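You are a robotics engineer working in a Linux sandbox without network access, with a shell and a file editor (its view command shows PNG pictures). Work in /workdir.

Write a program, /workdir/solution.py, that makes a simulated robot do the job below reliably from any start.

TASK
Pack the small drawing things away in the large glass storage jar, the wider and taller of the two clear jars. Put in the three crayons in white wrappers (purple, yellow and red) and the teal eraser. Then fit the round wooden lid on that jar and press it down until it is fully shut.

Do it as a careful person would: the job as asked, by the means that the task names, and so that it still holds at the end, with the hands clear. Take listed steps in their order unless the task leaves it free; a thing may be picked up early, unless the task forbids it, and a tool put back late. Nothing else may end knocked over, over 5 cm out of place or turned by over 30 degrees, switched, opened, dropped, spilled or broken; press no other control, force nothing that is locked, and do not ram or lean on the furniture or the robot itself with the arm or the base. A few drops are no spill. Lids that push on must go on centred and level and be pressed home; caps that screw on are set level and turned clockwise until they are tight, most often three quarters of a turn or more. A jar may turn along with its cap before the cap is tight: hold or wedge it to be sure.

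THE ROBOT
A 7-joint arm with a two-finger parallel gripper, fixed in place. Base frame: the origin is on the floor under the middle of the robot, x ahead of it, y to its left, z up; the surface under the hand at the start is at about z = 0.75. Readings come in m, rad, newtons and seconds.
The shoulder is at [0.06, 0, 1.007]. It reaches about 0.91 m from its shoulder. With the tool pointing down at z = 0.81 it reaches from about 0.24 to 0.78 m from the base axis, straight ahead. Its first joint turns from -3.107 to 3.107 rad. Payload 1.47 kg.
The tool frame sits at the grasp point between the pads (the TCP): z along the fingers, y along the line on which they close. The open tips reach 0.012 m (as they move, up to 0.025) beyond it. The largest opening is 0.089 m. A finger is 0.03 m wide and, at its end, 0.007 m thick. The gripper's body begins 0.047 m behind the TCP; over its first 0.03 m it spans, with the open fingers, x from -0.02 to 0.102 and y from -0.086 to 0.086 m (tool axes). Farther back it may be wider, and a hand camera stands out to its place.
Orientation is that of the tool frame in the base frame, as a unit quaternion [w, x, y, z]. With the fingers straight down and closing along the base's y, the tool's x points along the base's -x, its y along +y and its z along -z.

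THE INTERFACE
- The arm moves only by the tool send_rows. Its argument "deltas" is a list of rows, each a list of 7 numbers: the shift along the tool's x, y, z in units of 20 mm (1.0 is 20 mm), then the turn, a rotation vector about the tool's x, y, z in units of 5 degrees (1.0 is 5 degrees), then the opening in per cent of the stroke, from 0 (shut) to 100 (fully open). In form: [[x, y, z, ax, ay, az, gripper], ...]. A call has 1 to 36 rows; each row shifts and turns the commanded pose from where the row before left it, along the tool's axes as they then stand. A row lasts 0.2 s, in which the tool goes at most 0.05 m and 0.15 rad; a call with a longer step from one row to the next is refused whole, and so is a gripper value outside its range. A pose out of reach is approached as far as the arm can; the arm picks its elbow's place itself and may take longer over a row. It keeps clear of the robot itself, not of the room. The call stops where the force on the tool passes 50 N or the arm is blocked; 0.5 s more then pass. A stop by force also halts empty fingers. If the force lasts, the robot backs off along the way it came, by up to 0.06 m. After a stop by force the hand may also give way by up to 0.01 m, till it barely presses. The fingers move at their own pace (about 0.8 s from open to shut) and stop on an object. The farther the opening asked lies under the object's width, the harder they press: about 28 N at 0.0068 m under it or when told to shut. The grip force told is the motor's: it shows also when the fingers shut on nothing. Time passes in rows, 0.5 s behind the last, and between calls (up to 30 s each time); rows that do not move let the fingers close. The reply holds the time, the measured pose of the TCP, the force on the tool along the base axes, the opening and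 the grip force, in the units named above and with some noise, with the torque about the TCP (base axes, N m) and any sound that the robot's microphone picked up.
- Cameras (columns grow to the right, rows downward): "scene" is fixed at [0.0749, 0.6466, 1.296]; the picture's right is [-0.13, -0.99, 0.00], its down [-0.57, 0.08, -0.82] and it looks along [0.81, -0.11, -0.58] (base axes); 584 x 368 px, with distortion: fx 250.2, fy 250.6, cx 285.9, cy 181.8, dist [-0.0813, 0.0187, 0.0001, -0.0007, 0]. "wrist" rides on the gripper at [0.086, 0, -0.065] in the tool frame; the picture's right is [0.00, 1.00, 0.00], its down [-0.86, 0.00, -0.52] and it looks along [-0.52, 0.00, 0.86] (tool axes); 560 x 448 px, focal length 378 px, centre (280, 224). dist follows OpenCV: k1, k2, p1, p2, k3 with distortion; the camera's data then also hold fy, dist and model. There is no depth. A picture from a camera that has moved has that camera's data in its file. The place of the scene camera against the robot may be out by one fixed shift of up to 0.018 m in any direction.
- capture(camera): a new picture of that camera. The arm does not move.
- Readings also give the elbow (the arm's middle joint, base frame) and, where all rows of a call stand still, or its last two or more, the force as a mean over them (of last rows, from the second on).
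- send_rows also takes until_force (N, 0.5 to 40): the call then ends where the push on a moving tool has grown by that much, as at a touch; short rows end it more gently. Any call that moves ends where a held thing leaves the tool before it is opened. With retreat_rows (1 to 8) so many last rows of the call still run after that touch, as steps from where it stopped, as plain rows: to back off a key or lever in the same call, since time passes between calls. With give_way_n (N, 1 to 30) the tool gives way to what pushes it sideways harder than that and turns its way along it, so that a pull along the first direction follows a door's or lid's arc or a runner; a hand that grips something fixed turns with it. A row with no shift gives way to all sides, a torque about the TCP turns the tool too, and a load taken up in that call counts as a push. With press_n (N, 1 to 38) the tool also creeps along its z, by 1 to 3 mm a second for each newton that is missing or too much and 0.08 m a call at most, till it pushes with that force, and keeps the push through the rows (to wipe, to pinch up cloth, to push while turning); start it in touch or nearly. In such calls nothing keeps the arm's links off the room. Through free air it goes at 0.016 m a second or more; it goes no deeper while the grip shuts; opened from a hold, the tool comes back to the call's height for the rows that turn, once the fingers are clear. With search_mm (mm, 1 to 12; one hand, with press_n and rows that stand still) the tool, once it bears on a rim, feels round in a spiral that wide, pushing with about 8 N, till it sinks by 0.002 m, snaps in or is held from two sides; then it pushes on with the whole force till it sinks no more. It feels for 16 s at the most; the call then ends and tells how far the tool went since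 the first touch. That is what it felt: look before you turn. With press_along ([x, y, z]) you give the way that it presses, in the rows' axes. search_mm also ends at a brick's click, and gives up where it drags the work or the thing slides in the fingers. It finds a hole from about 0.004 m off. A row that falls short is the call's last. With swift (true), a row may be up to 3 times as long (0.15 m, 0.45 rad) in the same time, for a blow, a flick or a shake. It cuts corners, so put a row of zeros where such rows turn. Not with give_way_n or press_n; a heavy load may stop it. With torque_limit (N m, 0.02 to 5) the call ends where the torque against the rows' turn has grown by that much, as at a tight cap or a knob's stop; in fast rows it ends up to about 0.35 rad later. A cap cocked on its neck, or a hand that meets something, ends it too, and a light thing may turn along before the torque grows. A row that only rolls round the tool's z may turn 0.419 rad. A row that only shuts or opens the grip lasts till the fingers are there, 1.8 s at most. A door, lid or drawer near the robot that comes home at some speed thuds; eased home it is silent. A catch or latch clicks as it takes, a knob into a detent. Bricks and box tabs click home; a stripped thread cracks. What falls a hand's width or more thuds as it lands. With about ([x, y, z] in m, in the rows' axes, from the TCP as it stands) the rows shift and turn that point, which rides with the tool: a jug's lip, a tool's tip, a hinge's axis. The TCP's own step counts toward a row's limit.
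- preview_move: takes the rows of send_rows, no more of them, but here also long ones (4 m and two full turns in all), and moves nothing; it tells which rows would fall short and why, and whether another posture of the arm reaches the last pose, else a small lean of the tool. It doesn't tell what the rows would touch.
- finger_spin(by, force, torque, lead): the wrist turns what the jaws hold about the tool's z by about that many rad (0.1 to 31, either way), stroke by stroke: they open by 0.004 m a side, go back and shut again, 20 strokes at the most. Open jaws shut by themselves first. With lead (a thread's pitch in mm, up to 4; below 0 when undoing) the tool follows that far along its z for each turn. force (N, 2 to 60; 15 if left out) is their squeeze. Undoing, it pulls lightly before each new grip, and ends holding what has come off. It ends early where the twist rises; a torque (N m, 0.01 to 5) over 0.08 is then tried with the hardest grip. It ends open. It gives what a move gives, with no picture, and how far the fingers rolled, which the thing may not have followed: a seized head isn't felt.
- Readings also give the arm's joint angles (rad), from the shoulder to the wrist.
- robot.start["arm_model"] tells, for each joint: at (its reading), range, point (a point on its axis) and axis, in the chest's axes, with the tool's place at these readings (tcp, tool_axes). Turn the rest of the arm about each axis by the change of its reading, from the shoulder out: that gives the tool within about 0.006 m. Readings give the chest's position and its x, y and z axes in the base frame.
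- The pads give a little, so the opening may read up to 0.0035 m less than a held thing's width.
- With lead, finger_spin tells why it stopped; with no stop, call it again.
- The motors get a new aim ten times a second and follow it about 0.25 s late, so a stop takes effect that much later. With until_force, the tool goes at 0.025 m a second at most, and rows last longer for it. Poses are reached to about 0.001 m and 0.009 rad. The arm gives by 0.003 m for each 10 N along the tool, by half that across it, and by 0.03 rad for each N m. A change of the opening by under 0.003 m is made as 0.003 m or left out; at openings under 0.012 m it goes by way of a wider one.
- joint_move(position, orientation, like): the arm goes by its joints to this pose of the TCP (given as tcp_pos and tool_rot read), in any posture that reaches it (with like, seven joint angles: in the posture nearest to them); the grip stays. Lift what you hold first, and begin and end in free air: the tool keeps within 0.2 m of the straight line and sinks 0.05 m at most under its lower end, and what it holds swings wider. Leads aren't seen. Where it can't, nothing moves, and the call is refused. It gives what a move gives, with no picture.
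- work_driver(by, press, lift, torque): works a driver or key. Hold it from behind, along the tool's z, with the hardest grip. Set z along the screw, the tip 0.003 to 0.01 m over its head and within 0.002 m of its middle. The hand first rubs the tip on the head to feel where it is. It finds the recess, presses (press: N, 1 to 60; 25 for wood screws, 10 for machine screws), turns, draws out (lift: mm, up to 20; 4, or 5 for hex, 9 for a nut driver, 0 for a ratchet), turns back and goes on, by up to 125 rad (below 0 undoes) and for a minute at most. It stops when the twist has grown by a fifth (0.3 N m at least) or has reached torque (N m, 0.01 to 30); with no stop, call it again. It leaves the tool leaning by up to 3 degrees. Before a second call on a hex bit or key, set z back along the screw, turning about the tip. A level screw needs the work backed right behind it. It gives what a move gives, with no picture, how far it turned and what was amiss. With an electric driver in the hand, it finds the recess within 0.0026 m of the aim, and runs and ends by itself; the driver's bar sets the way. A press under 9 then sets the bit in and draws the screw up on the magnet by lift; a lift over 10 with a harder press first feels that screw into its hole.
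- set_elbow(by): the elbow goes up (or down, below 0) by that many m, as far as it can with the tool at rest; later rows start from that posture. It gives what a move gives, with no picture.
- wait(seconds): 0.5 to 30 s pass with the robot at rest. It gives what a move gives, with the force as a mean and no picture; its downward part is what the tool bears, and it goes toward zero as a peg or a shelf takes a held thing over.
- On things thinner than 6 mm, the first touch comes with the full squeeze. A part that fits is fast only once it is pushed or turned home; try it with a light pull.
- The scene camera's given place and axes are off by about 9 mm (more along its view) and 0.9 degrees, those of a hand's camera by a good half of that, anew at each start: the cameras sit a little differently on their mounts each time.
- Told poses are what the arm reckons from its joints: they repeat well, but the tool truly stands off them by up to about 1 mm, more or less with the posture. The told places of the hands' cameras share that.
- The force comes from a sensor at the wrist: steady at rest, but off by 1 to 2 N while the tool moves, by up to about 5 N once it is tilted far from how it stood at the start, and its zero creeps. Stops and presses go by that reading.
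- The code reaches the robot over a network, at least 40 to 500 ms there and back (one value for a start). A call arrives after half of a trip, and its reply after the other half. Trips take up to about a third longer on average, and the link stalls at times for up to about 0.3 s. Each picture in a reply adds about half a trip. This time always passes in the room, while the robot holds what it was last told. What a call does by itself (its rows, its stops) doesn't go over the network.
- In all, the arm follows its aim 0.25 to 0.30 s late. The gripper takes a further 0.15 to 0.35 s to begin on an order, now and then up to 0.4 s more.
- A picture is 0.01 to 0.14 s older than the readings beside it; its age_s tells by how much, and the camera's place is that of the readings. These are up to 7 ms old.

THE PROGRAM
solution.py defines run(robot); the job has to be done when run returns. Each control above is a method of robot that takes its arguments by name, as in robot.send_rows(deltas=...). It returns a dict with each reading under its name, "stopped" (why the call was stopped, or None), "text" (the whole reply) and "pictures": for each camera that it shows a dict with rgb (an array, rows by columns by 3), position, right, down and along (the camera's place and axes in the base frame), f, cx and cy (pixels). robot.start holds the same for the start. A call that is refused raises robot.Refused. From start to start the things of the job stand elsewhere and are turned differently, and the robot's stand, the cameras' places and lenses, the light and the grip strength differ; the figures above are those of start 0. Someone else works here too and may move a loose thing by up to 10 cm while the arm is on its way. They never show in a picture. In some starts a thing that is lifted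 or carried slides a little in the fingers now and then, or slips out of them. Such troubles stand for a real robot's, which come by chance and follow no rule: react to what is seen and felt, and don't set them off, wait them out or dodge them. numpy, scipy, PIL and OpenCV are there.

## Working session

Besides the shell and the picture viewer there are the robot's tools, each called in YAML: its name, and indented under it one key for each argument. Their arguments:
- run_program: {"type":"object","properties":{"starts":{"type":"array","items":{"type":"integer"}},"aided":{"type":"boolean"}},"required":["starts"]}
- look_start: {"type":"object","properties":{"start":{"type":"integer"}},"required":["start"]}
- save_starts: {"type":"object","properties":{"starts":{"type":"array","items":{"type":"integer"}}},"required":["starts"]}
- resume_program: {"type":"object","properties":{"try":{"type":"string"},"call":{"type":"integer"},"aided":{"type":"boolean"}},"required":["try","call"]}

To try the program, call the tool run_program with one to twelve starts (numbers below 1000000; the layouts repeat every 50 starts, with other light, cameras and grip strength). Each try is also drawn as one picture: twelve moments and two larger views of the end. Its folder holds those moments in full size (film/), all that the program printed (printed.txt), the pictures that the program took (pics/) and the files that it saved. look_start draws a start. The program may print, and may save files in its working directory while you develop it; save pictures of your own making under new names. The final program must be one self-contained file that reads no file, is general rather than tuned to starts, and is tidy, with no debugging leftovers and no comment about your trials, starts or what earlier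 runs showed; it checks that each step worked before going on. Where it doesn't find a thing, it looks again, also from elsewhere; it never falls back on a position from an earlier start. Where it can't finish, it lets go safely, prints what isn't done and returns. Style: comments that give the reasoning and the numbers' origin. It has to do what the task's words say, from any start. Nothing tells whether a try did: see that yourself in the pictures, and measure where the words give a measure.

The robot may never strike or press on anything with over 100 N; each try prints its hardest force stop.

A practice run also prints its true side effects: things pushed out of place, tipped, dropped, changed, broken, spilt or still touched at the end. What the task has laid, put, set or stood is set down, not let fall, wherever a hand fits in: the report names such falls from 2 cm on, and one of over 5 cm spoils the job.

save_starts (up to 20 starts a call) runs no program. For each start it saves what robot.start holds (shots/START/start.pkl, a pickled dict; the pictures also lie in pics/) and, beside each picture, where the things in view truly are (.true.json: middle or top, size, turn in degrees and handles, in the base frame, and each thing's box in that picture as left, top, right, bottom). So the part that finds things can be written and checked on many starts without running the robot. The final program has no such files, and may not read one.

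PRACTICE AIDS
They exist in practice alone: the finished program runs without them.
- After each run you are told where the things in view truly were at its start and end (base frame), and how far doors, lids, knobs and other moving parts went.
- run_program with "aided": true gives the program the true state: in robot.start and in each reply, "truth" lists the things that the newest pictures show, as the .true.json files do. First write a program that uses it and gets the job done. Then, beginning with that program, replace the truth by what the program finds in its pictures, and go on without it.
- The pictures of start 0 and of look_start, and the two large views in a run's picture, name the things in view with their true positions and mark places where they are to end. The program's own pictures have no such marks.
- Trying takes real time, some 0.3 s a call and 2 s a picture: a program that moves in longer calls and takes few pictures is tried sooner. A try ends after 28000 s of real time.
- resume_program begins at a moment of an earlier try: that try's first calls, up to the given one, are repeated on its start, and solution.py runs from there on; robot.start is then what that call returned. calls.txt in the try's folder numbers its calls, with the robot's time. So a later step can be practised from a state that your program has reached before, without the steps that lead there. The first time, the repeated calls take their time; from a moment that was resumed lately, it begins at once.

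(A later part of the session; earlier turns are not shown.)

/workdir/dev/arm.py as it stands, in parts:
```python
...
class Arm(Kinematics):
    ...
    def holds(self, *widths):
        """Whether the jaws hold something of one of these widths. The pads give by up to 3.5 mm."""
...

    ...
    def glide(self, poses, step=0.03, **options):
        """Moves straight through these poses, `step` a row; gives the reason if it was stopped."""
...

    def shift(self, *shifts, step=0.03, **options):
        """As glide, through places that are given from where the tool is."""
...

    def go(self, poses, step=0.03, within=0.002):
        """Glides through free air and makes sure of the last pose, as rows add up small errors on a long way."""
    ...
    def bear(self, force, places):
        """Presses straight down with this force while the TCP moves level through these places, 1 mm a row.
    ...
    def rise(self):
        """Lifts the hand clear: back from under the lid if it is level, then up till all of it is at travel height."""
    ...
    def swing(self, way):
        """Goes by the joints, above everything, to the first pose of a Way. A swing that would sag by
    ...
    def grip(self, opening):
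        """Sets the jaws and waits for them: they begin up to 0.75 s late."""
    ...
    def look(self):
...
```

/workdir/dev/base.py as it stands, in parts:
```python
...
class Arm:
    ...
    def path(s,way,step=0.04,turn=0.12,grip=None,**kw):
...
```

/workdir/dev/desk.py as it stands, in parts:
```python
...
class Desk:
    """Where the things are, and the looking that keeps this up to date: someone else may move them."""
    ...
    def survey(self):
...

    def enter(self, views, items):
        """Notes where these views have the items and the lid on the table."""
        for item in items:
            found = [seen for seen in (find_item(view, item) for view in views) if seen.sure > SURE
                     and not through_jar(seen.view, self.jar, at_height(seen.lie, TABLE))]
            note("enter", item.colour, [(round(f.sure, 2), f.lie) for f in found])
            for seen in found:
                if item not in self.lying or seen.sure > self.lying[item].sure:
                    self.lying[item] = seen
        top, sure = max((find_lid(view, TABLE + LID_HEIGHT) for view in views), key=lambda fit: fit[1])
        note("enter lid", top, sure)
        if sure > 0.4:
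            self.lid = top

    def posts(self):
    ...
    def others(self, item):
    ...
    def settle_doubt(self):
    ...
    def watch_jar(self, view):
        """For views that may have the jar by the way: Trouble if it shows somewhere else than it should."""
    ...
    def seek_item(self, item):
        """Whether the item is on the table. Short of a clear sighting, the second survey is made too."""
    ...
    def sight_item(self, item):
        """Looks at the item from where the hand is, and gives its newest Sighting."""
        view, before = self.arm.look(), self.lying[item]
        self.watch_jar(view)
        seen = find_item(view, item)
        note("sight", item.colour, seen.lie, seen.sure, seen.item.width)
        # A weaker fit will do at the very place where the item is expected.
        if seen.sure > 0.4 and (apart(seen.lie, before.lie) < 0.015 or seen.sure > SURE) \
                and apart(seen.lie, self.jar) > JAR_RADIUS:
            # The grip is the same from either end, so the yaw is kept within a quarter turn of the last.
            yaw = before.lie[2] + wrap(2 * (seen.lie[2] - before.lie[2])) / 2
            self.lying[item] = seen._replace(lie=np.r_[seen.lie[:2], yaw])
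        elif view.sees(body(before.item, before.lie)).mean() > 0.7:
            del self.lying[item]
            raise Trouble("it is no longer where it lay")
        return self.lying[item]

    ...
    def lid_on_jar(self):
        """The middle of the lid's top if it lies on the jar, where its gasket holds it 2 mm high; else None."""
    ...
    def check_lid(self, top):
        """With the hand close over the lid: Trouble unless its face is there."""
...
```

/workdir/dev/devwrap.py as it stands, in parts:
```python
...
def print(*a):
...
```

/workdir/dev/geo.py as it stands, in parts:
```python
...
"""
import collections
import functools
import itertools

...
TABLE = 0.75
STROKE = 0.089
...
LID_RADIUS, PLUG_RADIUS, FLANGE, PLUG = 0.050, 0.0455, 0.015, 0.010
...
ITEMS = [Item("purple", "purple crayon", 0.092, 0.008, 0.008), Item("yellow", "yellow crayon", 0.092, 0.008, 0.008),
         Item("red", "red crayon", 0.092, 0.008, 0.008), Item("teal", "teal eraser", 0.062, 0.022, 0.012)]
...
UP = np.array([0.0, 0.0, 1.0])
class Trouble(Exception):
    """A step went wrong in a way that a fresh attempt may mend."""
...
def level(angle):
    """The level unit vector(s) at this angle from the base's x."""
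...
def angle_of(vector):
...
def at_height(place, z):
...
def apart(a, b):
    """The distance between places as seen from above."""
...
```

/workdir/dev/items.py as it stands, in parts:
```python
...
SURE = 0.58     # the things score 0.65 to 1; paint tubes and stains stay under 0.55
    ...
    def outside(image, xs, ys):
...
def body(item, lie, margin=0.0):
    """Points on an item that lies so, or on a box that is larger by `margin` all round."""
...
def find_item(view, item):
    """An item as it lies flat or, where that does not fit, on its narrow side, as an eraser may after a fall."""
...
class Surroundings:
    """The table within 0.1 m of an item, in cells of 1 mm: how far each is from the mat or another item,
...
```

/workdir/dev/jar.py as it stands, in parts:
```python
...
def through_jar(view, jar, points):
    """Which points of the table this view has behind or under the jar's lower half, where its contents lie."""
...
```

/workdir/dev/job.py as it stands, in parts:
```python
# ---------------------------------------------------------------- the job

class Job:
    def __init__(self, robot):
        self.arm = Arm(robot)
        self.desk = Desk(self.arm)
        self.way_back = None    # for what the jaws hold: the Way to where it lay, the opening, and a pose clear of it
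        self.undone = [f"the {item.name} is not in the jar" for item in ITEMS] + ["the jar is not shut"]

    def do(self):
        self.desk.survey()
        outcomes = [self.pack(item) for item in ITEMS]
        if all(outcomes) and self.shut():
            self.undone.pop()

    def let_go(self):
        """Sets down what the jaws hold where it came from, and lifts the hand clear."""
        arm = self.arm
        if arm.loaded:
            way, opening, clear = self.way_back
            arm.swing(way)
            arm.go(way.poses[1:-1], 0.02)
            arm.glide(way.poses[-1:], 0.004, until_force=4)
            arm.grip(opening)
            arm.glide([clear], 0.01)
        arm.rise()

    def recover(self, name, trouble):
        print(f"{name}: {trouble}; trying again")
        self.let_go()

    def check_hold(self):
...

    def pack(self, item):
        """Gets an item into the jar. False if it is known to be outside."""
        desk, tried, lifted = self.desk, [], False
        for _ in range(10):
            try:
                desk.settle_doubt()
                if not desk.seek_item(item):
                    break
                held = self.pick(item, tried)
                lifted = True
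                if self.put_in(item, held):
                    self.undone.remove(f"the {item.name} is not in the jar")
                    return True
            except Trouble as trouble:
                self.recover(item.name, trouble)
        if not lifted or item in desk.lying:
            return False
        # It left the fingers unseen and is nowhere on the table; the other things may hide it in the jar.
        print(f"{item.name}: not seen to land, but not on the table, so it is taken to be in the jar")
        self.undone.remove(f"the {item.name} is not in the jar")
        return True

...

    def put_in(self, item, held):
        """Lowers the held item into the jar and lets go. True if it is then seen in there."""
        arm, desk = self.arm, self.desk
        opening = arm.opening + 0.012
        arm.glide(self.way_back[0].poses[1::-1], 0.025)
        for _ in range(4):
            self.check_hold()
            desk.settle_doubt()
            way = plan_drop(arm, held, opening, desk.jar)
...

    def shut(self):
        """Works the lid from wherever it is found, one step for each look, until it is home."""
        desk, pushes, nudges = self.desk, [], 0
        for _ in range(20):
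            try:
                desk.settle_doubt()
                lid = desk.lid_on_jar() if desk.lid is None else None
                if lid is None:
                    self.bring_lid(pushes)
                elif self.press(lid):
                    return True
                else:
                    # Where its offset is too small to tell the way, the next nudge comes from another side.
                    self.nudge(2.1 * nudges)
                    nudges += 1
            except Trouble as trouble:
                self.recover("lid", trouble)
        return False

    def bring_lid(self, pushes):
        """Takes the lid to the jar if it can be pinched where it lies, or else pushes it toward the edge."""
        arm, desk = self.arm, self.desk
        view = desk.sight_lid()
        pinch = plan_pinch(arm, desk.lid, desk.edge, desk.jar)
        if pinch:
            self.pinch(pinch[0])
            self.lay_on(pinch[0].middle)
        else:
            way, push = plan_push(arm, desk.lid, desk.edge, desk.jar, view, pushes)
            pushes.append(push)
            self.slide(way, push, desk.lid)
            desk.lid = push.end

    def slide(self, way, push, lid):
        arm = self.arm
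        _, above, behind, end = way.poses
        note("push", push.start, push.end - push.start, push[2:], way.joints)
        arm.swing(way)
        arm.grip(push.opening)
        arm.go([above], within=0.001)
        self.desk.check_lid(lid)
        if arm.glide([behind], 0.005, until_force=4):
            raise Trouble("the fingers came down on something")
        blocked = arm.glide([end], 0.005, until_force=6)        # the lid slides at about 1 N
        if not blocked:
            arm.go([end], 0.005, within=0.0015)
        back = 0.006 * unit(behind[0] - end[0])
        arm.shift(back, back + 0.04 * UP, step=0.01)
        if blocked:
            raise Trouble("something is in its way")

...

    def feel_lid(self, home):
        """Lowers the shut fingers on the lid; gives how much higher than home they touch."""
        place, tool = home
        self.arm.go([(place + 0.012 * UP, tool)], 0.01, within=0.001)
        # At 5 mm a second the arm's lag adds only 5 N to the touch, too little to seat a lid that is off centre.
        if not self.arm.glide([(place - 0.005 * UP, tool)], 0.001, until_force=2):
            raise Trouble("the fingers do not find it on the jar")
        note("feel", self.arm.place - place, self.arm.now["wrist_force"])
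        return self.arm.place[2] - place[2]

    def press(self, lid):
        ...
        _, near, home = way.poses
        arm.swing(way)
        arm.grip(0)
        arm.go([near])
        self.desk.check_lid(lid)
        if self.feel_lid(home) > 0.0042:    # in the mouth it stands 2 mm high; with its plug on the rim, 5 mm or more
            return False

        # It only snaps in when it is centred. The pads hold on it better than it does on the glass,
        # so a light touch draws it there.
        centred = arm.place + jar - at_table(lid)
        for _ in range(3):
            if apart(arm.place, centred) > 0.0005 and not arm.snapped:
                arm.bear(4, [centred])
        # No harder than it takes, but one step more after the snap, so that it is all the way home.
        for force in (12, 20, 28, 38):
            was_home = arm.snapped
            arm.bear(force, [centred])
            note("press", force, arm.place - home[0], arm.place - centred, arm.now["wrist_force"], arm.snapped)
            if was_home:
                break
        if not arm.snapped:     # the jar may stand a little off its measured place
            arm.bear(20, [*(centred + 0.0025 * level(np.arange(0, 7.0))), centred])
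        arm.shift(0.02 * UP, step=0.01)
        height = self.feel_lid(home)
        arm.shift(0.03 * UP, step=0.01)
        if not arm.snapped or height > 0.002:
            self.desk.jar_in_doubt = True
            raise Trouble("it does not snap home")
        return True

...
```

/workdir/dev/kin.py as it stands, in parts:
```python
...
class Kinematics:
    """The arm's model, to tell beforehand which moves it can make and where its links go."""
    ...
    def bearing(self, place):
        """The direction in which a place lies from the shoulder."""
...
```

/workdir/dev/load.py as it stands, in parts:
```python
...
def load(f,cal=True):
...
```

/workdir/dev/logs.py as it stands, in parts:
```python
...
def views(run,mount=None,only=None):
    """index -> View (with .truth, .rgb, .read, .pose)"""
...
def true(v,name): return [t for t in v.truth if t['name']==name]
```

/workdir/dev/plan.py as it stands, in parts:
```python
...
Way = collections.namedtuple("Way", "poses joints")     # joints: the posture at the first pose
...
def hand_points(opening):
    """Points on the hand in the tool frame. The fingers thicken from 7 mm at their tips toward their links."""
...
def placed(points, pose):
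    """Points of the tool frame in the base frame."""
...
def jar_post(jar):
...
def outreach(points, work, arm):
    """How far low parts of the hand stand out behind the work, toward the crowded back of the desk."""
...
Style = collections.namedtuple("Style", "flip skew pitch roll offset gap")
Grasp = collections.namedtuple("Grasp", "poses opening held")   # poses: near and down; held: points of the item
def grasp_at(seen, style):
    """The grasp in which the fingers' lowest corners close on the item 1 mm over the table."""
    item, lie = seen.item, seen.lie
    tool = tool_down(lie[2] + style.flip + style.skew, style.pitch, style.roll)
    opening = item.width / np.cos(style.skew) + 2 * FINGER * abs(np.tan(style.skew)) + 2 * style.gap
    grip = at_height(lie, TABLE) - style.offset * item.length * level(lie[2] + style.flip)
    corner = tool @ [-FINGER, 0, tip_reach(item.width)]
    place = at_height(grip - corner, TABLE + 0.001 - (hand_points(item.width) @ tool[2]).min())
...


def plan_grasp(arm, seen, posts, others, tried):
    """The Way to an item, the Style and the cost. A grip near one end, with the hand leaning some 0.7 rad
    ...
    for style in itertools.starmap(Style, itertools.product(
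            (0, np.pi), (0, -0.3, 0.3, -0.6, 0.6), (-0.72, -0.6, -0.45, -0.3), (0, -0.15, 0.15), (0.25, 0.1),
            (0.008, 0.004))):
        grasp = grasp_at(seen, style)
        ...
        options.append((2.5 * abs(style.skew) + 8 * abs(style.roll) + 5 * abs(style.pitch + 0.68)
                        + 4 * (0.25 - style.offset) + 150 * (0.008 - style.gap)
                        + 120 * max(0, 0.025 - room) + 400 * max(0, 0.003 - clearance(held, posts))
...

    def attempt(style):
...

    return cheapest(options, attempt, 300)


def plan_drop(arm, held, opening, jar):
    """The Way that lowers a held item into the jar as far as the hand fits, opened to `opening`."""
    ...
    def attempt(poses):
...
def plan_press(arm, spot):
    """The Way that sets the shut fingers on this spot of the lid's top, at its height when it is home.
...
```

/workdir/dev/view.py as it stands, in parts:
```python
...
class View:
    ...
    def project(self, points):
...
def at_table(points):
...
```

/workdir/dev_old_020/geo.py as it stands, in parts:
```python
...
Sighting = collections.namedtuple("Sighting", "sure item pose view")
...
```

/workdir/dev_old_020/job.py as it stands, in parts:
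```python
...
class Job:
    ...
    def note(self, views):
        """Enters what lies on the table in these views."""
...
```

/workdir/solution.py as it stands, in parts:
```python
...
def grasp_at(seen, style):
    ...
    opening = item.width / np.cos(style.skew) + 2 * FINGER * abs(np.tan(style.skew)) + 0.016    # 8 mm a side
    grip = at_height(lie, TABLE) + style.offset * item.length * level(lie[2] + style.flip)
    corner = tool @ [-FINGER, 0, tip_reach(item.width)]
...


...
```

```bash
cd /workdir/dev; python3 - <<'PY'
import re
def sub(f, a, b, n=1):
    s=open(f).read(); assert s.count(a)>=1, (f,a); open(f,'w').write(s.replace(a,b) if n==0 else s.replace(a,b,n))
sub('plan.py','grip = at_height(lie, TABLE) - style.offset','grip = at_height(lie, TABLE) + style.offset')
sub('plan.py','''            (0, np.pi), (0, -0.3, 0.3, -0.6, 0.6), (-0.72, -0.6, -0.45, -0.3), (0, -0.15, 0.15), (0.25, 0.1),
            (0.008, 0.004))):''','''            (0, np.pi), (0, -0.3, 0.3, -0.6, 0.6), (-0.72, -0.6, -0.45, -0.3), (0, -0.15, 0.15), (0.25, 0.1, 0.4),
            (0.008, 0.004))):''')
sub('plan.py','''                        + 4 * (0.25 - style.offset) + 150''','''                        + max(4 * (0.25 - style.offset), 12 * (style.offset - 0.25)) + 150''')
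sub('geo.py','import collections\n','import collections\nimport contextlib\n')

s=open('job.py').read()
a=s.index('class Job:'); b=s.index('    def let_go')
s=s[:a]+'''class Job:
    def __init__(self, robot):
        self.arm = Arm(robot)
        self.desk = Desk(self.arm)
        self.outside = list(ITEMS)      # the items that are not yet in the jar
        self.lifted = set()
        self.tried = {item: [] for item in ITEMS}       # the Styles in which each has been reached for
        self.way_back = None    # for what the jaws hold: the Way to where it lay, the opening, and a pose clear of it
        self.is_shut = False

    def do(self):
        self.desk.survey()
        self.pack()
        if not self.outside:
            self.shut()

'''+s[b:]
s=s.replace('''    def recover(self, name, trouble):
        print(f"{name}: {trouble}; trying again")
        self.let_go()
''','''    def recover(self, name, trouble):
        print(f"{name}: {trouble}; trying again")
        self.let_go()
''')
a=s.index('    def pack(self, item):'); b=s.index('    def put_in')
s=s[:a]+'''    def pack(self):
        """Gets the items into the jar, looking afresh after every mishap."""
        for _ in range(30):
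            item = None
            try:
                self.desk.settle_doubt()
                item, way = self.choose()
                if item is None:
                    return
                if self.put_in(item, self.pick(item, way)):
                    self.outside.remove(item)
            except Trouble as trouble:
                self.recover(item.name if item else "packing", trouble)

    def plan_for(self, item):
        return plan_grasp(self.arm, self.desk.lying[item], self.desk.posts(), self.desk.others(item), self.tried[item])

    def choose(self):
        """The item to take next and the Way to it: the first of the list, unless it is hemmed in and
        another is easier. None for both if no item can be had."""
        choices = []
        for item in list(self.outside):
            if self.desk.seek_item(item):
                with contextlib.suppress(Trouble):
                    way, _, cost = self.plan_for(item)
                    if cost < 3:
                        return item, way
                    choices.append((cost, item, way))
            elif item in self.lifted:       # the other things may hide it in the jar
                print(f"{item.name}: not seen to land, but nowhere on the table, so it is taken to be in the jar")
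                self.outside.remove(item)
        return min(choices, key=lambda choice: choice[0], default=(0, None, None))[1:]

    def approach(self, item, way):
        """Brings the fingers 0.07 m over the item. A look from above sets the grasp's style, and one from
        there its exact place. Gives the Way and the Grasp."""
        arm, desk = self.arm, self.desk
        arm.rise()
        arm.grip(STROKE)
        arm.swing(way)
        desk.sight_item(item)
        way, style, _ = self.plan_for(item)
        note("grasp", item.colour, np.array(style), way.joints)
        planned = desk.lying[item]
        arm.swing(way)
        arm.grip(grasp_at(planned, style).opening)
        arm.go(way.poses[1:-1])
        seen = desk.sight_item(item)
        if seen.item != planned.item or apart(body(seen.item, seen.lie), body(seen.item, planned.lie)).max() > 0.008:
            raise Trouble("it has been moved")
        self.tried[item].append(style)
        grasp = grasp_at(seen, style)
        return Way([way.poses[0], *grasp.poses], way.joints), grasp

    def pick(self, item, way):
        """Takes the item; gives points on it in the tool frame."""
        arm = self.arm
        way, grasp = self.approach(item, way)
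        _, near, down = way.poses
        arm.go([near], within=0.001)
        if arm.glide([down], 0.005, until_force=5):
            # Stopped over the item's middle, the fingers stand on something. Only if that happens
            # from every side is it what the item lies on.
            if arm.place[2] - down[0][2] > item.height / 2 - 0.0015 and len(self.tried[item]) <= 3:
                raise Trouble("the fingers came down on something")
            arm.shift(0.0015 * UP)      # off what they met, so that they do not drag it as they close
        note("down", arm.place - down[0], arm.now["wrist_force"])
        arm.grip(0)
        note("grip", arm.opening, arm.now["grasp_force"], arm.now["wrist_force"])
        if not arm.holds(item.width, item.height):
            if arm.loaded:
                arm.grip(max(grasp.opening, arm.opening + 0.006))
            raise Trouble("the fingers missed it")
        self.way_back = way, grasp.opening, near
        self.lifted.add(item)
        del self.desk.lying[item]
        return grasp.held

'''+s[b:]
a=s.index('    def shut(self):'); b=s.index('    def bring_lid')
s=s[:a]+'''    def shut(self):
        """Works the lid from wherever it is found, one step for each look, until it is home."""
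        desk, pushes = self.desk, []
        for _ in range(20):
            try:
                desk.settle_doubt()
                lid = desk.lid_on_jar() if desk.lid is None else None
                if lid is None:
                    self.bring_lid(pushes)
                elif not self.press(lid):
                    self.draw_in(lid)
            except Trouble as trouble:
                self.recover("lid", trouble)
            if self.is_shut:
                return

'''+s[b:]
s=s.replace('''            self.slide(way, push, desk.lid)
            desk.lid = push.end

    def slide(self, way, push, lid):
        arm = self.arm
''','''            self.slide(way, push)
            desk.lid = push.end

    def slide(self, way, push):
        arm = self.arm
''').replace("        self.desk.check_lid(lid)\n        if arm.glide([behind]","        self.desk.check_lid(push.start)\n        if arm.glide([behind]")
a=s.index('    def feel_lid'); b=s.index('        # It only snaps in when')
s=s[:a]+'''    def hover(self, spot):
        """Brings the shut fingers over this spot of the lid; gives their pose on it once it is home."""
        way = plan_press(self.arm, spot)
        self.arm.swing(way)
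        self.arm.grip(0)
        self.arm.go(way.poses[1:-1])
        return way.poses[-1]

    def feel_lid(self, home, start):
        """Lowers the fingers on the lid from `start` over `home`; gives how much higher than that they touch."""
        place, tool = home
        self.arm.go([(place + start * UP, tool)], 0.01, within=0.001)
        # At 5 mm a second the arm's lag adds only 5 N to the touch, too little to seat a lid that is off centre.
        if not self.arm.glide([(place - 0.005 * UP, tool)], 0.001, until_force=2):
            raise Trouble("the fingers do not find it on the jar")
        note("feel", self.arm.place - place, self.arm.now["wrist_force"])
        return self.arm.place[2] - place[2]

    def draw_in(self, lid):
        """A lid whose plug has caught on the rim is high on that side, mostly the one that it lies off to.
        Borne down there it lies level, and can be drawn toward the middle until the plug drops in."""
        arm, jar = self.arm, self.desk.jar
        for outward in level(angle_of(lid - jar) + np.pi * np.array([0, 1, 0.5, -0.5])):
            home = self.hover(jar + 0.036 * outward)
            if self.feel_lid(home, 0.035) > 0.7 * PLUG:
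                for far in np.arange(0.003, apart(lid, jar) + 0.012, 0.003):
                    arm.bear(5, [home[0] - far * outward])
                    note("draw", far, arm.place - home[0], arm.now["wrist_force"])
                    if arm.place[2] - home[0][2] < IN_MOUTH:
                        break
                return
        self.desk.jar_in_doubt = True

    def press(self, lid):
        """Presses the lid home. False, and no press, if it does not lie level in the mouth."""
        arm, jar = self.arm, self.desk.jar
        if apart(lid, jar) > 0.005:     # the plug has 3 mm of play
            return False
        home = self.hover(lid)
        self.desk.check_lid(lid)
        if self.feel_lid(home, 0.018) > IN_MOUTH:
            return False

'''+s[b:]
a=s.index('        arm.shift(0.02 * UP, step=0.01)\n        height')
s=s[:a]+'''        arm.shift(0.012 * UP, step=0.01)
        if self.feel_lid(home, 0.012) > 0.002 or not arm.snapped:
            self.desk.jar_in_doubt = True
            raise Trouble("it does not snap home")
        self.is_shut = True
        return True


def run(robot):
    job = Job(robot)
    for step in (job.do, job.let_go):
        try:
            step()
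        except Trouble as trouble:
            print(f"stopped: {trouble}")
    undone = [f"the {item.name} is not in the jar" for item in job.outside] + ["the jar is not shut"] * (not job.is_shut)
    print("not done: " + "; ".join(undone) if undone else "done: all four things are in the jar, and it is shut")
'''
s=s.replace('''# ---------------------------------------------------------------- the job

''','''# ---------------------------------------------------------------- the job

IN_MOUTH = 0.0042   # over home: the lid stands 2 mm high on its gasket, but 5 mm or more with its plug on the rim


''')
open('job.py','w').write(s)

sub('desk.py','''        """Looks at the item from where the hand is, and gives its newest Sighting."""
        view, before = self.arm.look(), self.lying[item]
        self.watch_jar(view)
''','''        """Looks at the item and its neighbours from where the hand is, and gives its newest Sighting."""
        view, before = self.arm.look(), self.lying[item]
        self.watch_jar(view)
        for other in set(self.lying) - {item}:
            self.lying[other] = self.best_sighting([view], other) or self.lying[other]
''')
s=open('desk.py').read()
a=s.index('    def enter(self'); b=s.index('        top, sure = max((find_lid')
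s=s[:a]+'''    def best_sighting(self, views, item):
        """The surest Sighting of an item on the table in these views, or None."""
        found = [seen for seen in (find_item(view, item) for view in views)
                 if seen.sure > SURE and not through_jar(seen.view, self.jar, at_height(seen.lie, TABLE))]
        note("enter", item.colour, [(round(f.sure, 2), f.lie) for f in found])
        return max(found, key=lambda seen: seen.sure, default=None)

    def enter(self, views, items):
        """Notes where these views have the items and the lid on the table."""
        for item in items:
            seen = self.best_sighting(views, item)
            if seen and (item not in self.lying or seen.sure > self.lying[item].sure):
                self.lying[item] = seen
'''+s[b:]
open('desk.py','w').write(s)
PY
./build.sh; cat t_plan2.py; cat t_jl.py; cat t_inj.py
```

```text
import sys; sys.argv=['',0,0]
exec(open('/workdir/dev/t_plan.py').read())
for s,i in ((28,0),(29,1),(4,1)):
    T=truth(s); J=np.array([t for t in T if t['name']=='glass storage jar'][0]['centre'])
    t=[t for t in T if t['name']=='crayon'][i]; d=level(np.radians(t['yaw'])); c=np.array(t['centre'])
    print(s,J,c,t['yaw'],'jar in item frame',(J-c)@d,np.cross(d,J-c)[2], 'bearing',np.degrees(np.arctan2(c[1],c[0]-.06)))
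s=28; st=pickle.load(open(f'shots/{s}/start.pkl','rb')); K=Kinematics(st); T=truth(s)
J=np.array([t for t in T if t['name']=='glass storage jar'][0]['centre']); t=[t for t in T if t['name']=='crayon'][0]
posts=[(*J[:2],0.05,0.164)]
def cheapest(options,attempt):
    print(len(options))
    for o in sorted(options,key=lambda o:o[0])[:25]:
        tool,place=o[1],o[2]
        q=K.solve(place,tool); qh=K.solve(np.r_[place[:2],TRAVEL],tool)
        print('%.1f'%o[0],o[5],'pitch %.0f'%np.degrees(np.arcsin(tool[2,0])),None if q is None else np.round(q,1),None if qh is None else np.round(qh,1))
plan_grasp(K,ITEMS['purple'],np.r_[t['centre'][:2],np.radians(t['yaw'])],posts,[])
import sys; sys.path.insert(0,'/workdir/dev')
from logs import *
rng=np.random.default_rng(0)
for run,idx in [(r,(12,15)) for r in ("023_start20","023_start2","023_start1","023_start5","023_start19","023_start3","021_start0","021_start15")]+[("023_start1",(109,112)),("023_start2",(159,162))]:
    V=views(run,only=idx+(3,6,9)); C=[V[i] for i in idx]; O=[V[i] for i in (3,6,9)]
    jar=at_table(np.array(true(C[0],'glass storage jar')[0]['centre']))
    j,m,s=search_jar(C,disc(jar,0.012,0.002)); j2,m2,s2=search_jar(C+O,disc(jar,0.012,0.002))
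    F=[slope_field(v,1.8) for v in C]; cs=disc(jar,0.11,0.003); cs=cs[apart(cs,jar)>0.035]
    vo,sh=outline_fit(C,F,cs,12); ok=sh>2.5
    print(run,idx,'err',(1000*(j-jar)[:2]).round(1),'m %.2f s %.1f'%(m,s),'| pooled',(1000*(j2-jar)[:2]).round(1),'m %.2f s %.1f'%(m2,s2),'| false max %.2f 99%% %.2f'%((vo/sh)[ok].max(),np.percentile((vo/sh)[ok],99)))
import sys; sys.path.insert(0,'/workdir/dev')
from logs import *
from PIL import Image
for run,idx in (("021_start15",(155,158)),("021_start0",(137,140))):
    V=views(run,only=idx)
    for i in idx:
        v=V[i]; place,tool=v.pose
        t=true(v,'lid')[0]; print(run,i,'true',(np.array(t['centre'])-place)@tool, lid_in_jaws(v,v.pose,1))
        eye = (v.place - place) @ tool * [1, 0, 1]
        angles = np.radians(np.linspace(0, 62, 621)); rays = np.c_[-np.sin(angles), 0 * angles, np.cos(angles)]
        wood=wood_in(v)
        for y in (0.001, 0.003, 0.005, 0.007):
            points = place + (eye + 0.14 * rays + [0, y, 0]) @ tool.T
            bare = np.flatnonzero(v.at(wood, points) < 0.6); split = np.searchsorted(bare, len(angles) // 2)
            print('  ',y,np.degrees(angles[bare[split - 1:split + 1]]),v.sees(points[bare[split - 1:split + 1]]), v.project(points[bare[split - 1:split + 1]]).ravel())
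    im=np.hstack([v.rgb*(0.4+0.6*v.free[...,None]),np.dstack([wood*255]*3)]).astype(np.uint8)
    Image.fromarray(im).save(f'v/{run}.png')
```

```bash
cd /workdir; cat > dev/t_grasp.py <<'EOF'
"""t_grasp.py RUN idx...: plans a grasp for every item in these views and draws the fingers' footprint"""
import sys; sys.path.insert(0,'/workdir/dev')
from logs import *
exec(open('/workdir/dev/plan.py').read())
from PIL import Image
run=sys.argv[1]; idx=[int(a) for a in sys.argv[2:]]
L=pickle.load(open(f'/workdir/runs/{run}/log.pkl','rb')); K=Kinematics(L[0][2])
V=views(run,only=idx+[3,6,9]); jar=[t for i in V for t in true(V[i],'glass storage jar')][0]['centre']
ims=[]
for i in idx:
    v=V[i]; S={it:find_item(v,it) for it in ITEMS}; S={k:s for k,s in S.items() if s.sure>SURE}
    im=cv2.resize(v.rgb,None,fx=2,fy=2)
    for it,s in S.items():
        t=time.process_time()
        try: way,style,cost=plan_grasp(K,s,[jar_post(np.array(jar))],[o for k,o in S.items() if k!=it],[])
        except Trouble as e: print(i,it.colour,e); continue
        print(i,it.colour,'%.2f'%s.sure,np.array(style),'cost %.2f'%cost,'t %.1f'%(time.process_time()-t))
        g=grasp_at(s,style); h=placed(hand_points(g.opening),g.poses[-1]); h=h[h[:,2]<TABLE+0.018]
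        for p in v.project(at_table(h)): cv2.circle(im,tuple(np.int32(2*p+1)),2,(255,0,0),-1)
        for p in v.project(placed(g.held,g.poses[-1])): cv2.circle(im,tuple(np.int32(2*p+1)),1,(0,0,255),-1)
    ims.append(im)
Image.fromarray(np.hstack(ims)).save('/workdir/v/a.png')
EOF
grep -n -E "sight|PRINT|grasp|down|grip" runs/023_start3/notes.txt | cut -c1-150 | head -40; echo; grep -n -E "sight|PRINT|grasp|down|grip|stopped" runs/023_start19/notes.txt | cut -c1-150 | head -40
```

```text
9:[16] plan plan_grasp 0.950
10:[16] grasp purple [ 3.1416 -0.3    -0.72    0.      0.25  ] [ 1.0897 -0.1692  0.0711  2.1315 -0.7603  0.8699  1.3654]
12:[19] sight purple [0.3767 0.4421 0.5187] 0.824 0.0080
14:[23] sight purple [0.3767 0.4422 0.5487] 0.852 0.0080
15:[26] down [0.0002 0.0005 0.0002] [0.6, -0.5, -0.1]
16:[27] grip 0.0082 27.700 [0.7, -0.1, 1.3]
22:[39] plan plan_grasp 1.237
23:[39] grasp yellow [ 3.1416  0.     -0.45    0.      0.25  ] [ 1.0617 -0.0758 -0.0225  1.93    0.4418  1.1054 -1.2448]
25:[43] sight yellow [0.237  0.4939 2.1244] 0.993 0.0080
27:[47] sight yellow [0.2373 0.4944 2.1394] 0.910 0.0080
28:[49] down [-0.0011  0.001  -0.    ] [0.0, -0.3, 0.6]
29:[50] grip 0.0000 22.700 [0.2, -0.4, 0.1]
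30:[51] PRINT yellow crayon: the fingers missed it; trying again
31:[52] plan plan_grasp 1.454
32:[52] grasp yellow [ 0.    0.   -0.72  0.    0.25] [ 1.5093  0.6175 -0.0177  0.9587 -0.4732  2.1212  2.3593]
34:[56] sight yellow [0.192  0.4243 2.1417] 0.986 0.0080
35:[56] plan plan_grasp 3.680
36:[56] grasp yellow [ 0.   -0.6  -0.72  0.    0.25] [ 1.382   0.4736  0.0037  1.1451 -0.1319  2.2325  2.9434]
38:[59] sight yellow [0.1919 0.4246 2.1417] 0.929 0.0080
40:[63] sight yellow [0.1913 0.4231 2.1567] 0.922 0.0080
41:[65] down [ 0.0001 -0.0007 -0.    ] [-0.3, 0.0, 0.0]
43:[66] grip 0.0082 28.200 [-0.1, 0.4, 3.3]
49:[78] plan plan_grasp 1.444
50:[78] grasp red [ 0.    0.   -0.6   0.    0.25] [ 1.4751  0.1137 -0.0176  1.8483 -0.1982  0.5983  0.3321]
52:[82] sight red [0.1538 0.6487 4.3982] 0.888 0.0080
54:[86] sight red [0.1537 0.6496 4.4109] 0.864 0.0080
55:[88] down [-0.0013 -0.0002  0.0002] [0.1, -1.7, 2.8]
56:[89] grip 0.0082 28.200 [0.7, -0.9, 3.0]
62:[101] plan plan_grasp 1.945
63:[101] grasp teal [ 0.    0.   -0.72  0.    0.25] [ 1.4643  0.431   0.0104  1.2206 -0.2935  2.1559  2.6959]
65:[105] sight teal [0.2387 0.1514 1.9473] 0.312 0.0120
66:[105] PRINT teal eraser: it is no longer where it lay; trying again
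71:[126] PRINT not done: the teal eraser is not in the jar; the jar is not shut

9:[16] plan plan_grasp 0.375
10:[16] grasp purple [ 3.1416  0.     -0.72    0.      0.25  ] [ 0.9982  0.6578 -0.0566  0.9521 -0.644   1.7855  1.8841]
12:[19] sight purple [0.5342 0.3613 5.281 ] 0.729 0.0080
14:[23] sight purple [0.5345 0.3611 5.2885] 0.751 0.0080
15:[25] down [ 0.0003 -0.001  -0.0003] [1.2, 0.0, -0.7]
16:[26] grip 0.0000 22.800 [0.9, 0.1, -0.7]
17:[27] PRINT purple crayon: the fingers missed it; trying again
18:[28] plan plan_grasp 1.256
19:[28] grasp purple [ 3.1416  0.     -0.6     0.      0.25  ] [ 0.9467  0.6115 -0.0402  0.983  -0.5478  1.739   1.8653]
21:[32] sight purple [0.6268 0.3562 5.2758] 0.963 0.0080
22:[32] plan plan_grasp 0.451
23:[32] grasp purple [ 0.    0.   -0.72  0.    0.25] [ 0.2175  0.5411  0.0411  1.1395  0.6637  1.6877 -1.8764]
25:[35] sight purple [0.6274 0.3561 5.281 ] 0.997 0.0080
27:[39] sight purple [0.6266 0.3569 5.2833] 0.994 0.0080
28:[41] down [ 0.     -0.0002  0.0006] [-0.9, -1.0, 0.1]
29:[42] grip 0.0080 27.500 [-1.0, -0.9, 0.7]
35:[54] plan plan_grasp 1.157
36:[54] grasp yellow [ 3.1416 -0.3    -0.72    0.      0.25  ] [ 1.4502 -0.2108  0.0666  2.2289 -0.6147  0.5541  0.9362]
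38:[58] sight yellow [0.1346 0.5591 1.319 ] 0.939 0.0080
40:[62] sight yellow [0.1351 0.5586 1.3265] 0.954 0.0080
41:[64] down [-0.0008  0.0006 -0.0007] [0.7, -0.4, 0.0]
42:[65] grip 0.0080 27.700 [0.6, 0.2, 1.9]
48:[77] plan plan_grasp 0.200
49:[77] grasp red [ 3.1416  0.     -0.72    0.      0.25  ] [ 1.3399 -0.0601  0.0631  1.9676 -0.7602  1.2391  1.7087]
51:[81] sight red [0.3086 0.4458 6.2359] 0.870 0.0080
53:[85] sight red [0.3084 0.4455 6.2359] 0.908 0.0080
54:[87] down [-0.0005  0.0016  0.0008] [1.7, 0.4, -0.4]
55:[88] grip 0.0080 28.100 [1.8, 0.4, -0.4]
61:[100] plan plan_grasp 1.107
62:[100] grasp teal [ 3.1416  0.     -0.72    0.      0.25  ] [ 0.9723  0.5275  0.1019  1.2472  0.6477  1.061  -1.277 ]
64:[104] sight teal [0.3012 0.678  2.0673] 0.785 0.0220
66:[108] sight teal [0.302  0.677  2.0817] 0.944 0.0220
67:[110]    stopped: stopped in row 14: the force on the tool changed by as much as was asked; the commanded po
68:[111] down [-0.0004 -0.0009  0.0097] [-0.5, -1.2, 0.2]
69:[112]    stopped: stopped in row 3: the held thing left the tool; the commanded pose is now the measured one
70:[112] grip 0.0000 22.400 [-0.2, -1.0, 1.6]
71:[113] PRINT teal eraser: the fingers missed it; trying again
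72:[114] plan plan_grasp 1.100
73:[114] grasp teal [ 3.1416  0.     -0.6     0.      0.25  ] [ 1.0199  0.5826  0.0715  1.1166  0.5068  1.1493 -1.1501]
75:[118] sight teal [0.3206 0.6915 2.2115] 0.927 0.0220
```

```bash
cd /workdir; python3 dev/t_grasp.py 023_start3 55; cp v/a.png v/b.png; python3 dev/t_grasp.py 023_start19 103; python3 -c "
from PIL import Image
a=Image.open('v/a.png');b=Image.open('v/b.png');c=Image.new('RGB',(a.width*2,a.height));c.paste(b,(0,0));c.paste(a,(a.width,0));c.resize((1700,680)).save('v/a.png')"
```

```text
55 yellow 0.98 [ 0.     0.    -0.72   0.     0.4    0.008] cost 3.37 t 0.2
55 teal 0.83 [ 3.1416  0.     -0.6     0.      0.4     0.004 ] cost 8.25 t 0.5
103 teal 0.79 [ 3.1416  0.6    -0.6     0.15    0.25    0.008 ] cost 3.87 t 0.5
```

View /workdir/v/a.png

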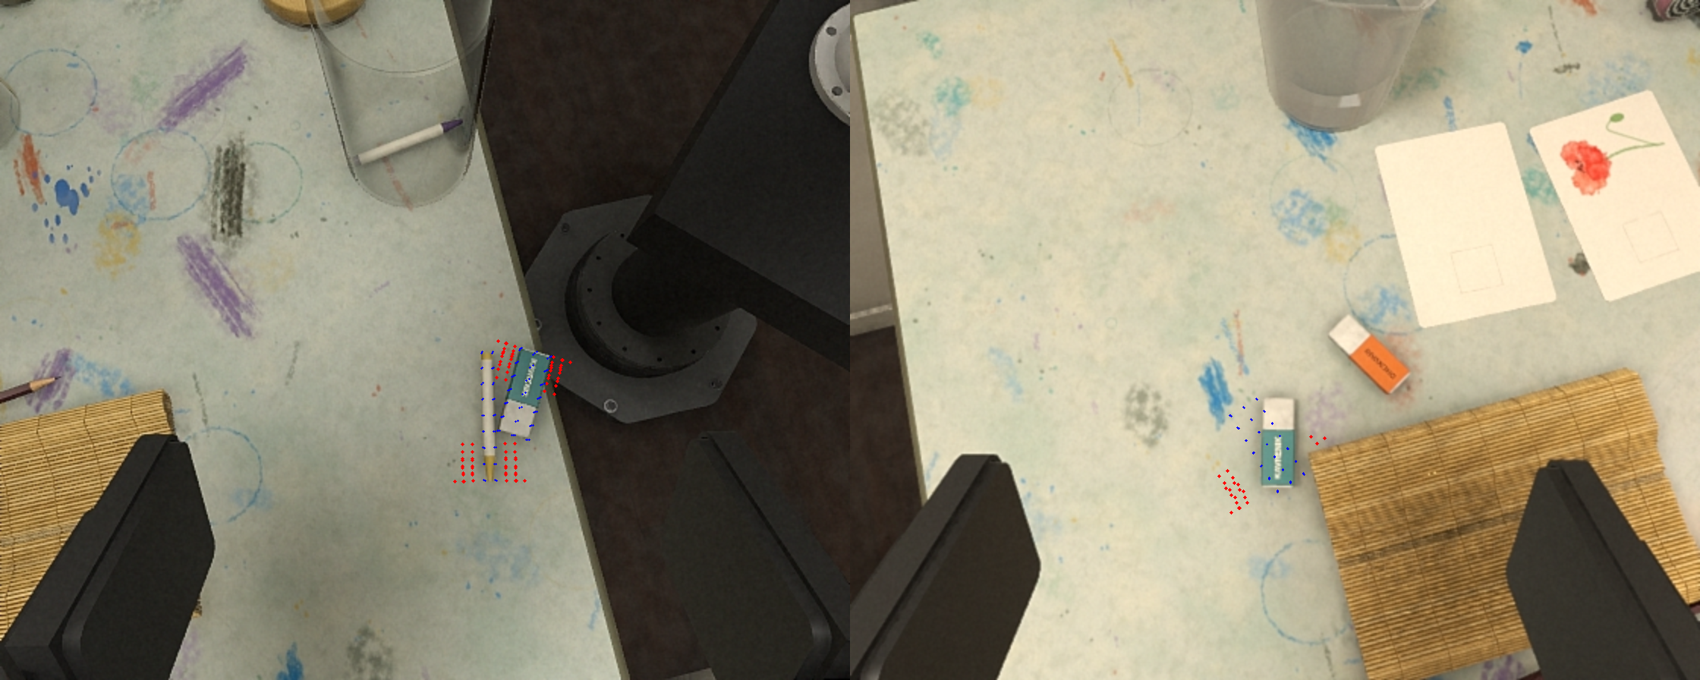

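```bash
cd /workdir; cat > /tmp/t.py <<'EOF'
import sys; sys.path.insert(0,'/workdir/dev')
from logs import *
exec(open('/workdir/dev/plan.py').read())
run='023_start19'
L=pickle.load(open(f'/workdir/runs/{run}/log.pkl','rb')); K=Kinematics(L[0][2])
V=views(run,only=[103,3,6,9]); jar=[t for i in V for t in true(V[i],'glass storage jar')][0]['centre']
s=find_item(V[103],ITEMS[3]); print(s.lie, jar, np.degrees(K.bearing(at_height(s.lie,0))))
around=Surroundings(s,[])
def cheapest(options,attempt,most):
    for c,st in sorted(options,key=lambda o:o[0])[:60]:
        g=grasp_at(s,st); f=attempt(st); h=placed(hand_points(g.opening),g.poses[-1])
        print('%.2f'%c,np.array(st),'around %.2f'%around.cost(h[h[:,2]<TABLE+0.018]),'out %.2f'%(15*outreach(h,g.poses[-1][0],K)),f and round(f[1],2))
plan_grasp(K,s,[jar_post(np.array(jar))],[],[])
EOF
python3 /tmp/t.py
```

```text
[0.3012 0.6781 2.0673] [0.404, 0.281, 0.832] 70.41922497818656
1.44 [ 0.     0.    -0.72   0.     0.25   0.008] around 0.00 out 1.24 None
2.04 [ 0.     0.    -0.72   0.     0.25   0.004] around 0.00 out 1.24 None
2.43 [ 0.     0.    -0.6    0.     0.25   0.008] around 0.84 out 1.08 None
2.50 [ 0.     0.    -0.6   -0.15   0.25   0.008] around 0.04 out 0.85 None
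2.64 [ 0.     0.    -0.72  -0.15   0.25   0.008] around 0.19 out 1.04 None
2.82 [ 0.     0.    -0.72   0.15   0.25   0.008] around 0.00 out 1.42 None
2.95 [ 0.     0.    -0.45  -0.15   0.25   0.008] around 0.00 out 0.60 None
3.03 [ 0.     0.    -0.6    0.     0.25   0.004] around 0.35 out 1.08 None
3.03 [ 0.     0.    -0.72  -0.15   0.1    0.008] around 0.00 out 1.03 None
3.04 [ 0.     0.    -0.72  -0.15   0.25   0.004] around 0.00 out 1.04 None
3.05 [ 0.     0.    -0.6   -0.15   0.25   0.004] around 0.00 out 0.85 None
3.25 [ 0.     0.    -0.72   0.     0.4    0.008] around 0.00 out 1.25 None
3.29 [ 0.     0.    -0.6    0.     0.4    0.008] around 0.00 out 1.09 None
3.42 [ 0.     0.    -0.72   0.15   0.25   0.004] around 0.00 out 1.42 None
3.73 [ 0.    -0.3   -0.72   0.     0.25   0.008] around 1.30 out 1.48 None
3.79 [ 3.1416  0.6    -0.6     0.15    0.25    0.008 ] around 0.09 out 0.14 0.08
3.85 [ 0.     0.    -0.72   0.     0.4    0.004] around 0.00 out 1.25 None
3.89 [ 0.     0.    -0.6    0.     0.4    0.004] around 0.00 out 1.09 None
4.00 [ 3.1416  0.6    -0.45    0.15    0.25    0.008 ] around 0.00 out 0.15 0.08
4.09 [ 0.    -0.3   -0.72  -0.15   0.25   0.008] around 0.59 out 1.35 None
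4.14 [ 0.     0.3   -0.72   0.     0.1    0.008] around 0.00 out 0.79 None
4.17 [ 0.     0.    -0.45  -0.15   0.25   0.004] around 0.62 out 0.60 None
4.19 [ 0.    -0.3   -0.72  -0.15   0.25   0.004] around 0.10 out 1.35 None
4.19 [ 0.     0.    -0.45   0.     0.4    0.008] around 0.38 out 0.86 None
4.23 [ 0.    -0.3   -0.6    0.     0.4    0.008] around 0.00 out 1.28 None
4.24 [ 0.    -0.3   -0.72   0.     0.4    0.008] around 0.00 out 1.49 None
4.26 [ 0.    -0.3   -0.6   -0.15   0.25   0.004] around 0.18 out 1.13 None
4.33 [ 0.    -0.3   -0.6   -0.15   0.25   0.008] around 0.85 out 1.13 None
4.34 [ 0.     0.3   -0.6   -0.15   0.1    0.008] around 0.00 out 0.41 None
4.37 [ 0.     0.    -0.72  -0.15   0.1    0.004] around 0.73 out 1.03 None
4.41 [ 0.     0.    -0.45   0.     0.4    0.004] around 0.00 out 0.86 None
4.48 [ 0.     0.    -0.6   -0.15   0.4    0.008] around 0.22 out 0.87 None
4.57 [ 0.     0.    -0.72  -0.15   0.4    0.008] around 0.31 out 1.06 None
4.57 [ 0.     0.3   -0.72  -0.15   0.1    0.008] around 0.30 out 0.55 None
4.63 [ 0.     0.    -0.72   0.15   0.4    0.008] around 0.00 out 1.43 None
4.64 [ 3.1416  0.3    -0.3     0.15    0.1     0.008 ] around 0.18 out 0.01 0.08
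4.70 [ 0.     0.    -0.6    0.15   0.4    0.008] around 0.00 out 1.30 None
4.74 [ 0.     0.3   -0.72   0.     0.1    0.004] around 0.89 out 0.79 None
4.76 [ 3.1416  0.6    -0.3     0.15    0.25    0.008 ] around 0.00 out 0.16 0.08
4.83 [ 0.    -0.3   -0.6    0.     0.4    0.004] around 0.00 out 1.28 None
4.84 [ 0.    -0.3   -0.72   0.     0.4    0.004] around 0.00 out 1.49 None
4.86 [ 0.     0.    -0.72  -0.15   0.4    0.004] around 0.00 out 1.06 None
4.87 [ 0.     0.    -0.6   -0.15   0.4    0.004] around 0.00 out 0.87 None
4.88 [ 0.     0.3   -0.72  -0.15   0.1    0.004] around 0.00 out 0.55 None
4.89 [ 0.     0.    -0.45  -0.15   0.4    0.008] around 0.14 out 0.60 None
4.94 [ 0.     0.3   -0.6   -0.15   0.1    0.004] around 0.00 out 0.41 None
4.97 [ 3.1416  0.3    -0.45    0.15    0.1     0.008 ] around 1.27 out 0.00 0.0
5.05 [ 3.1416  0.3    -0.3     0.15    0.1     0.004 ] around 0.00 out 0.00 0.08
5.11 [ 0.     0.    -0.6   -0.15   0.1    0.004] around 1.47 out 0.84 None
5.14 [ 3.1416  0.3    -0.45    0.15    0.1     0.004 ] around 0.84 out 0.00 0.0
5.16 [ 0.     0.3   -0.72   0.     0.25   0.008] around 0.14 out 0.81 None
5.23 [ 3.1416  0.3    -0.3     0.      0.1     0.008 ] around 1.87 out 0.11 0.16
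5.23 [ 0.     0.    -0.72   0.15   0.4    0.004] around 0.00 out 1.43 None
5.25 [ 0.     0.3   -0.6    0.     0.25   0.008] around 0.04 out 0.70 None
5.27 [ 0.    -0.3   -0.45  -0.15   0.25   0.004] around 0.74 out 0.82 None
5.30 [ 0.     0.    -0.6    0.15   0.4    0.004] around 0.00 out 1.30 None
5.31 [ 3.1416  0.6    -0.3     0.15    0.25    0.004 ] around 0.00 out 0.11 0.08
5.35 [ 0.     0.    -0.45  -0.15   0.4    0.004] around 0.00 out 0.60 None
5.36 [ 3.1416  0.3    -0.6     0.15    0.1     0.004 ] around 1.81 out 0.00 0.0
5.37 [ 3.1416  0.3    -0.6     0.15    0.1     0.008 ] around 2.42 out 0.00 0.0
```

```bash
cd /workdir; sed -i 's/(0, -0.15, 0.15), (0.25, 0.1, 0.4),$/(0, -0.15, 0.15),/; s/^            (0.008, 0.004))):/            (0.25, 0.1, 0.4, -0.1, -0.3), (0.008, 0.004))):/' dev/plan.py; sed -i 's/return cheapest(options, attempt, 300)/return cheapest(options, attempt, 400)/' dev/plan.py
cat > /tmp/t.py <<'EOF'
import sys; sys.path.insert(0,'/workdir/dev')
from logs import *
exec(open('/workdir/dev/plan.py').read())
run='023_start19'
L=pickle.load(open(f'/workdir/runs/{run}/log.pkl','rb')); K=Kinematics(L[0][2])
for jar in (np.array([0.404,0.281,0.75]),np.array([0.62,0.42,0.75])):
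  for it in (ITEMS[0],ITEMS[3]):
    for pitch in (-0.72,-0.45,-0.3):
        out=[]
        for off in (0.4,0.25,0.1,-0.1,-0.3):
            g=grasp_at(Sighting(1,it,np.array([0.4,0.4,0.]),None),Style(0,0,pitch,0,off,0.008))
            try:
                w=plan_drop(K,g.held,it.width+0.012,jar); p=placed(g.held,w.poses[-1])
                out.append('%.2f: low %.3f gap %.3f'%(off,p[:,2].min()-TABLE,0.047-apart(p,jar).max()))
            except Trouble: out.append('%.2f none'%off)
        print(it.colour,pitch,' | '.join(out))
EOF
python3 /tmp/t.py;  python3 dev/t_grasp.py 023_start3 55;python3 dev/t_grasp.py 023_start19 103
```

```text
purple -0.72 0.40: low 0.066 gap 0.019 | 0.25: low 0.063 gap 0.014 | 0.10: low 0.080 gap 0.014 | -0.10: low 0.125 gap 0.015 | -0.30: low 0.142 gap 0.011
purple -0.45 0.40: low 0.094 gap 0.015 | 0.25: low 0.105 gap 0.015 | 0.10: low 0.101 gap 0.010 | -0.10: low 0.154 gap 0.004 | -0.30 none
purple -0.3 0.40: low 0.102 gap 0.010 | 0.25: low 0.111 gap 0.010 | 0.10: low 0.107 gap 0.007 | -0.10 none | -0.30 none
teal -0.72 0.40: low 0.079 gap 0.020 | 0.25: low 0.085 gap 0.018 | 0.10: low 0.101 gap 0.015 | -0.10: low 0.137 gap 0.016 | -0.30: low 0.150 gap 0.014
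teal -0.45 0.40: low 0.099 gap 0.018 | 0.25: low 0.096 gap 0.015 | 0.10: low 0.100 gap 0.015 | -0.10: low 0.156 gap 0.013 | -0.30 none
teal -0.3 0.40: low 0.106 gap 0.016 | 0.25: low 0.102 gap 0.014 | 0.10: low 0.105 gap 0.014 | -0.10: low 0.154 gap 0.013 | -0.30 none
purple -0.72 0.40: low 0.075 gap 0.019 | 0.25: low 0.072 gap 0.014 | 0.10: low 0.083 gap 0.015 | -0.10: low 0.125 gap 0.015 | -0.30: low 0.142 gap 0.011
purple -0.45 0.40: low 0.094 gap 0.015 | 0.25: low 0.105 gap 0.015 | 0.10: low 0.101 gap 0.010 | -0.10: low 0.139 gap 0.009 | -0.30 none
purple -0.3 0.40: low 0.102 gap 0.010 | 0.25: low 0.111 gap 0.010 | 0.10: low 0.107 gap 0.007 | -0.10 none | -0.30 none
teal -0.72 0.40: low 0.082 gap 0.018 | 0.25: low 0.090 gap 0.016 | 0.10: low 0.101 gap 0.015 | -0.10: low 0.150 gap 0.014 | -0.30: low 0.150 gap 0.014
teal -0.45 0.40: low 0.099 gap 0.018 | 0.25: low 0.101 gap 0.014 | 0.10: low 0.110 gap 0.014 | -0.10: low 0.156 gap 0.013 | -0.30 none
teal -0.3 0.40: low 0.106 gap 0.016 | 0.25: low 0.108 gap 0.014 | 0.10: low 0.116 gap 0.014 | -0.10: low 0.154 gap 0.013 | -0.30 none
55 yellow 0.98 [ 0.     0.    -0.72   0.     0.4    0.008] cost 3.37 t 0.4
55 teal 0.83 [ 3.1416  0.     -0.6     0.      0.4     0.004 ] cost 8.25 t 0.8
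103 teal 0.79 [ 3.1416  0.     -0.72    0.     -0.3     0.008 ] cost 2.40 t 0.4
```

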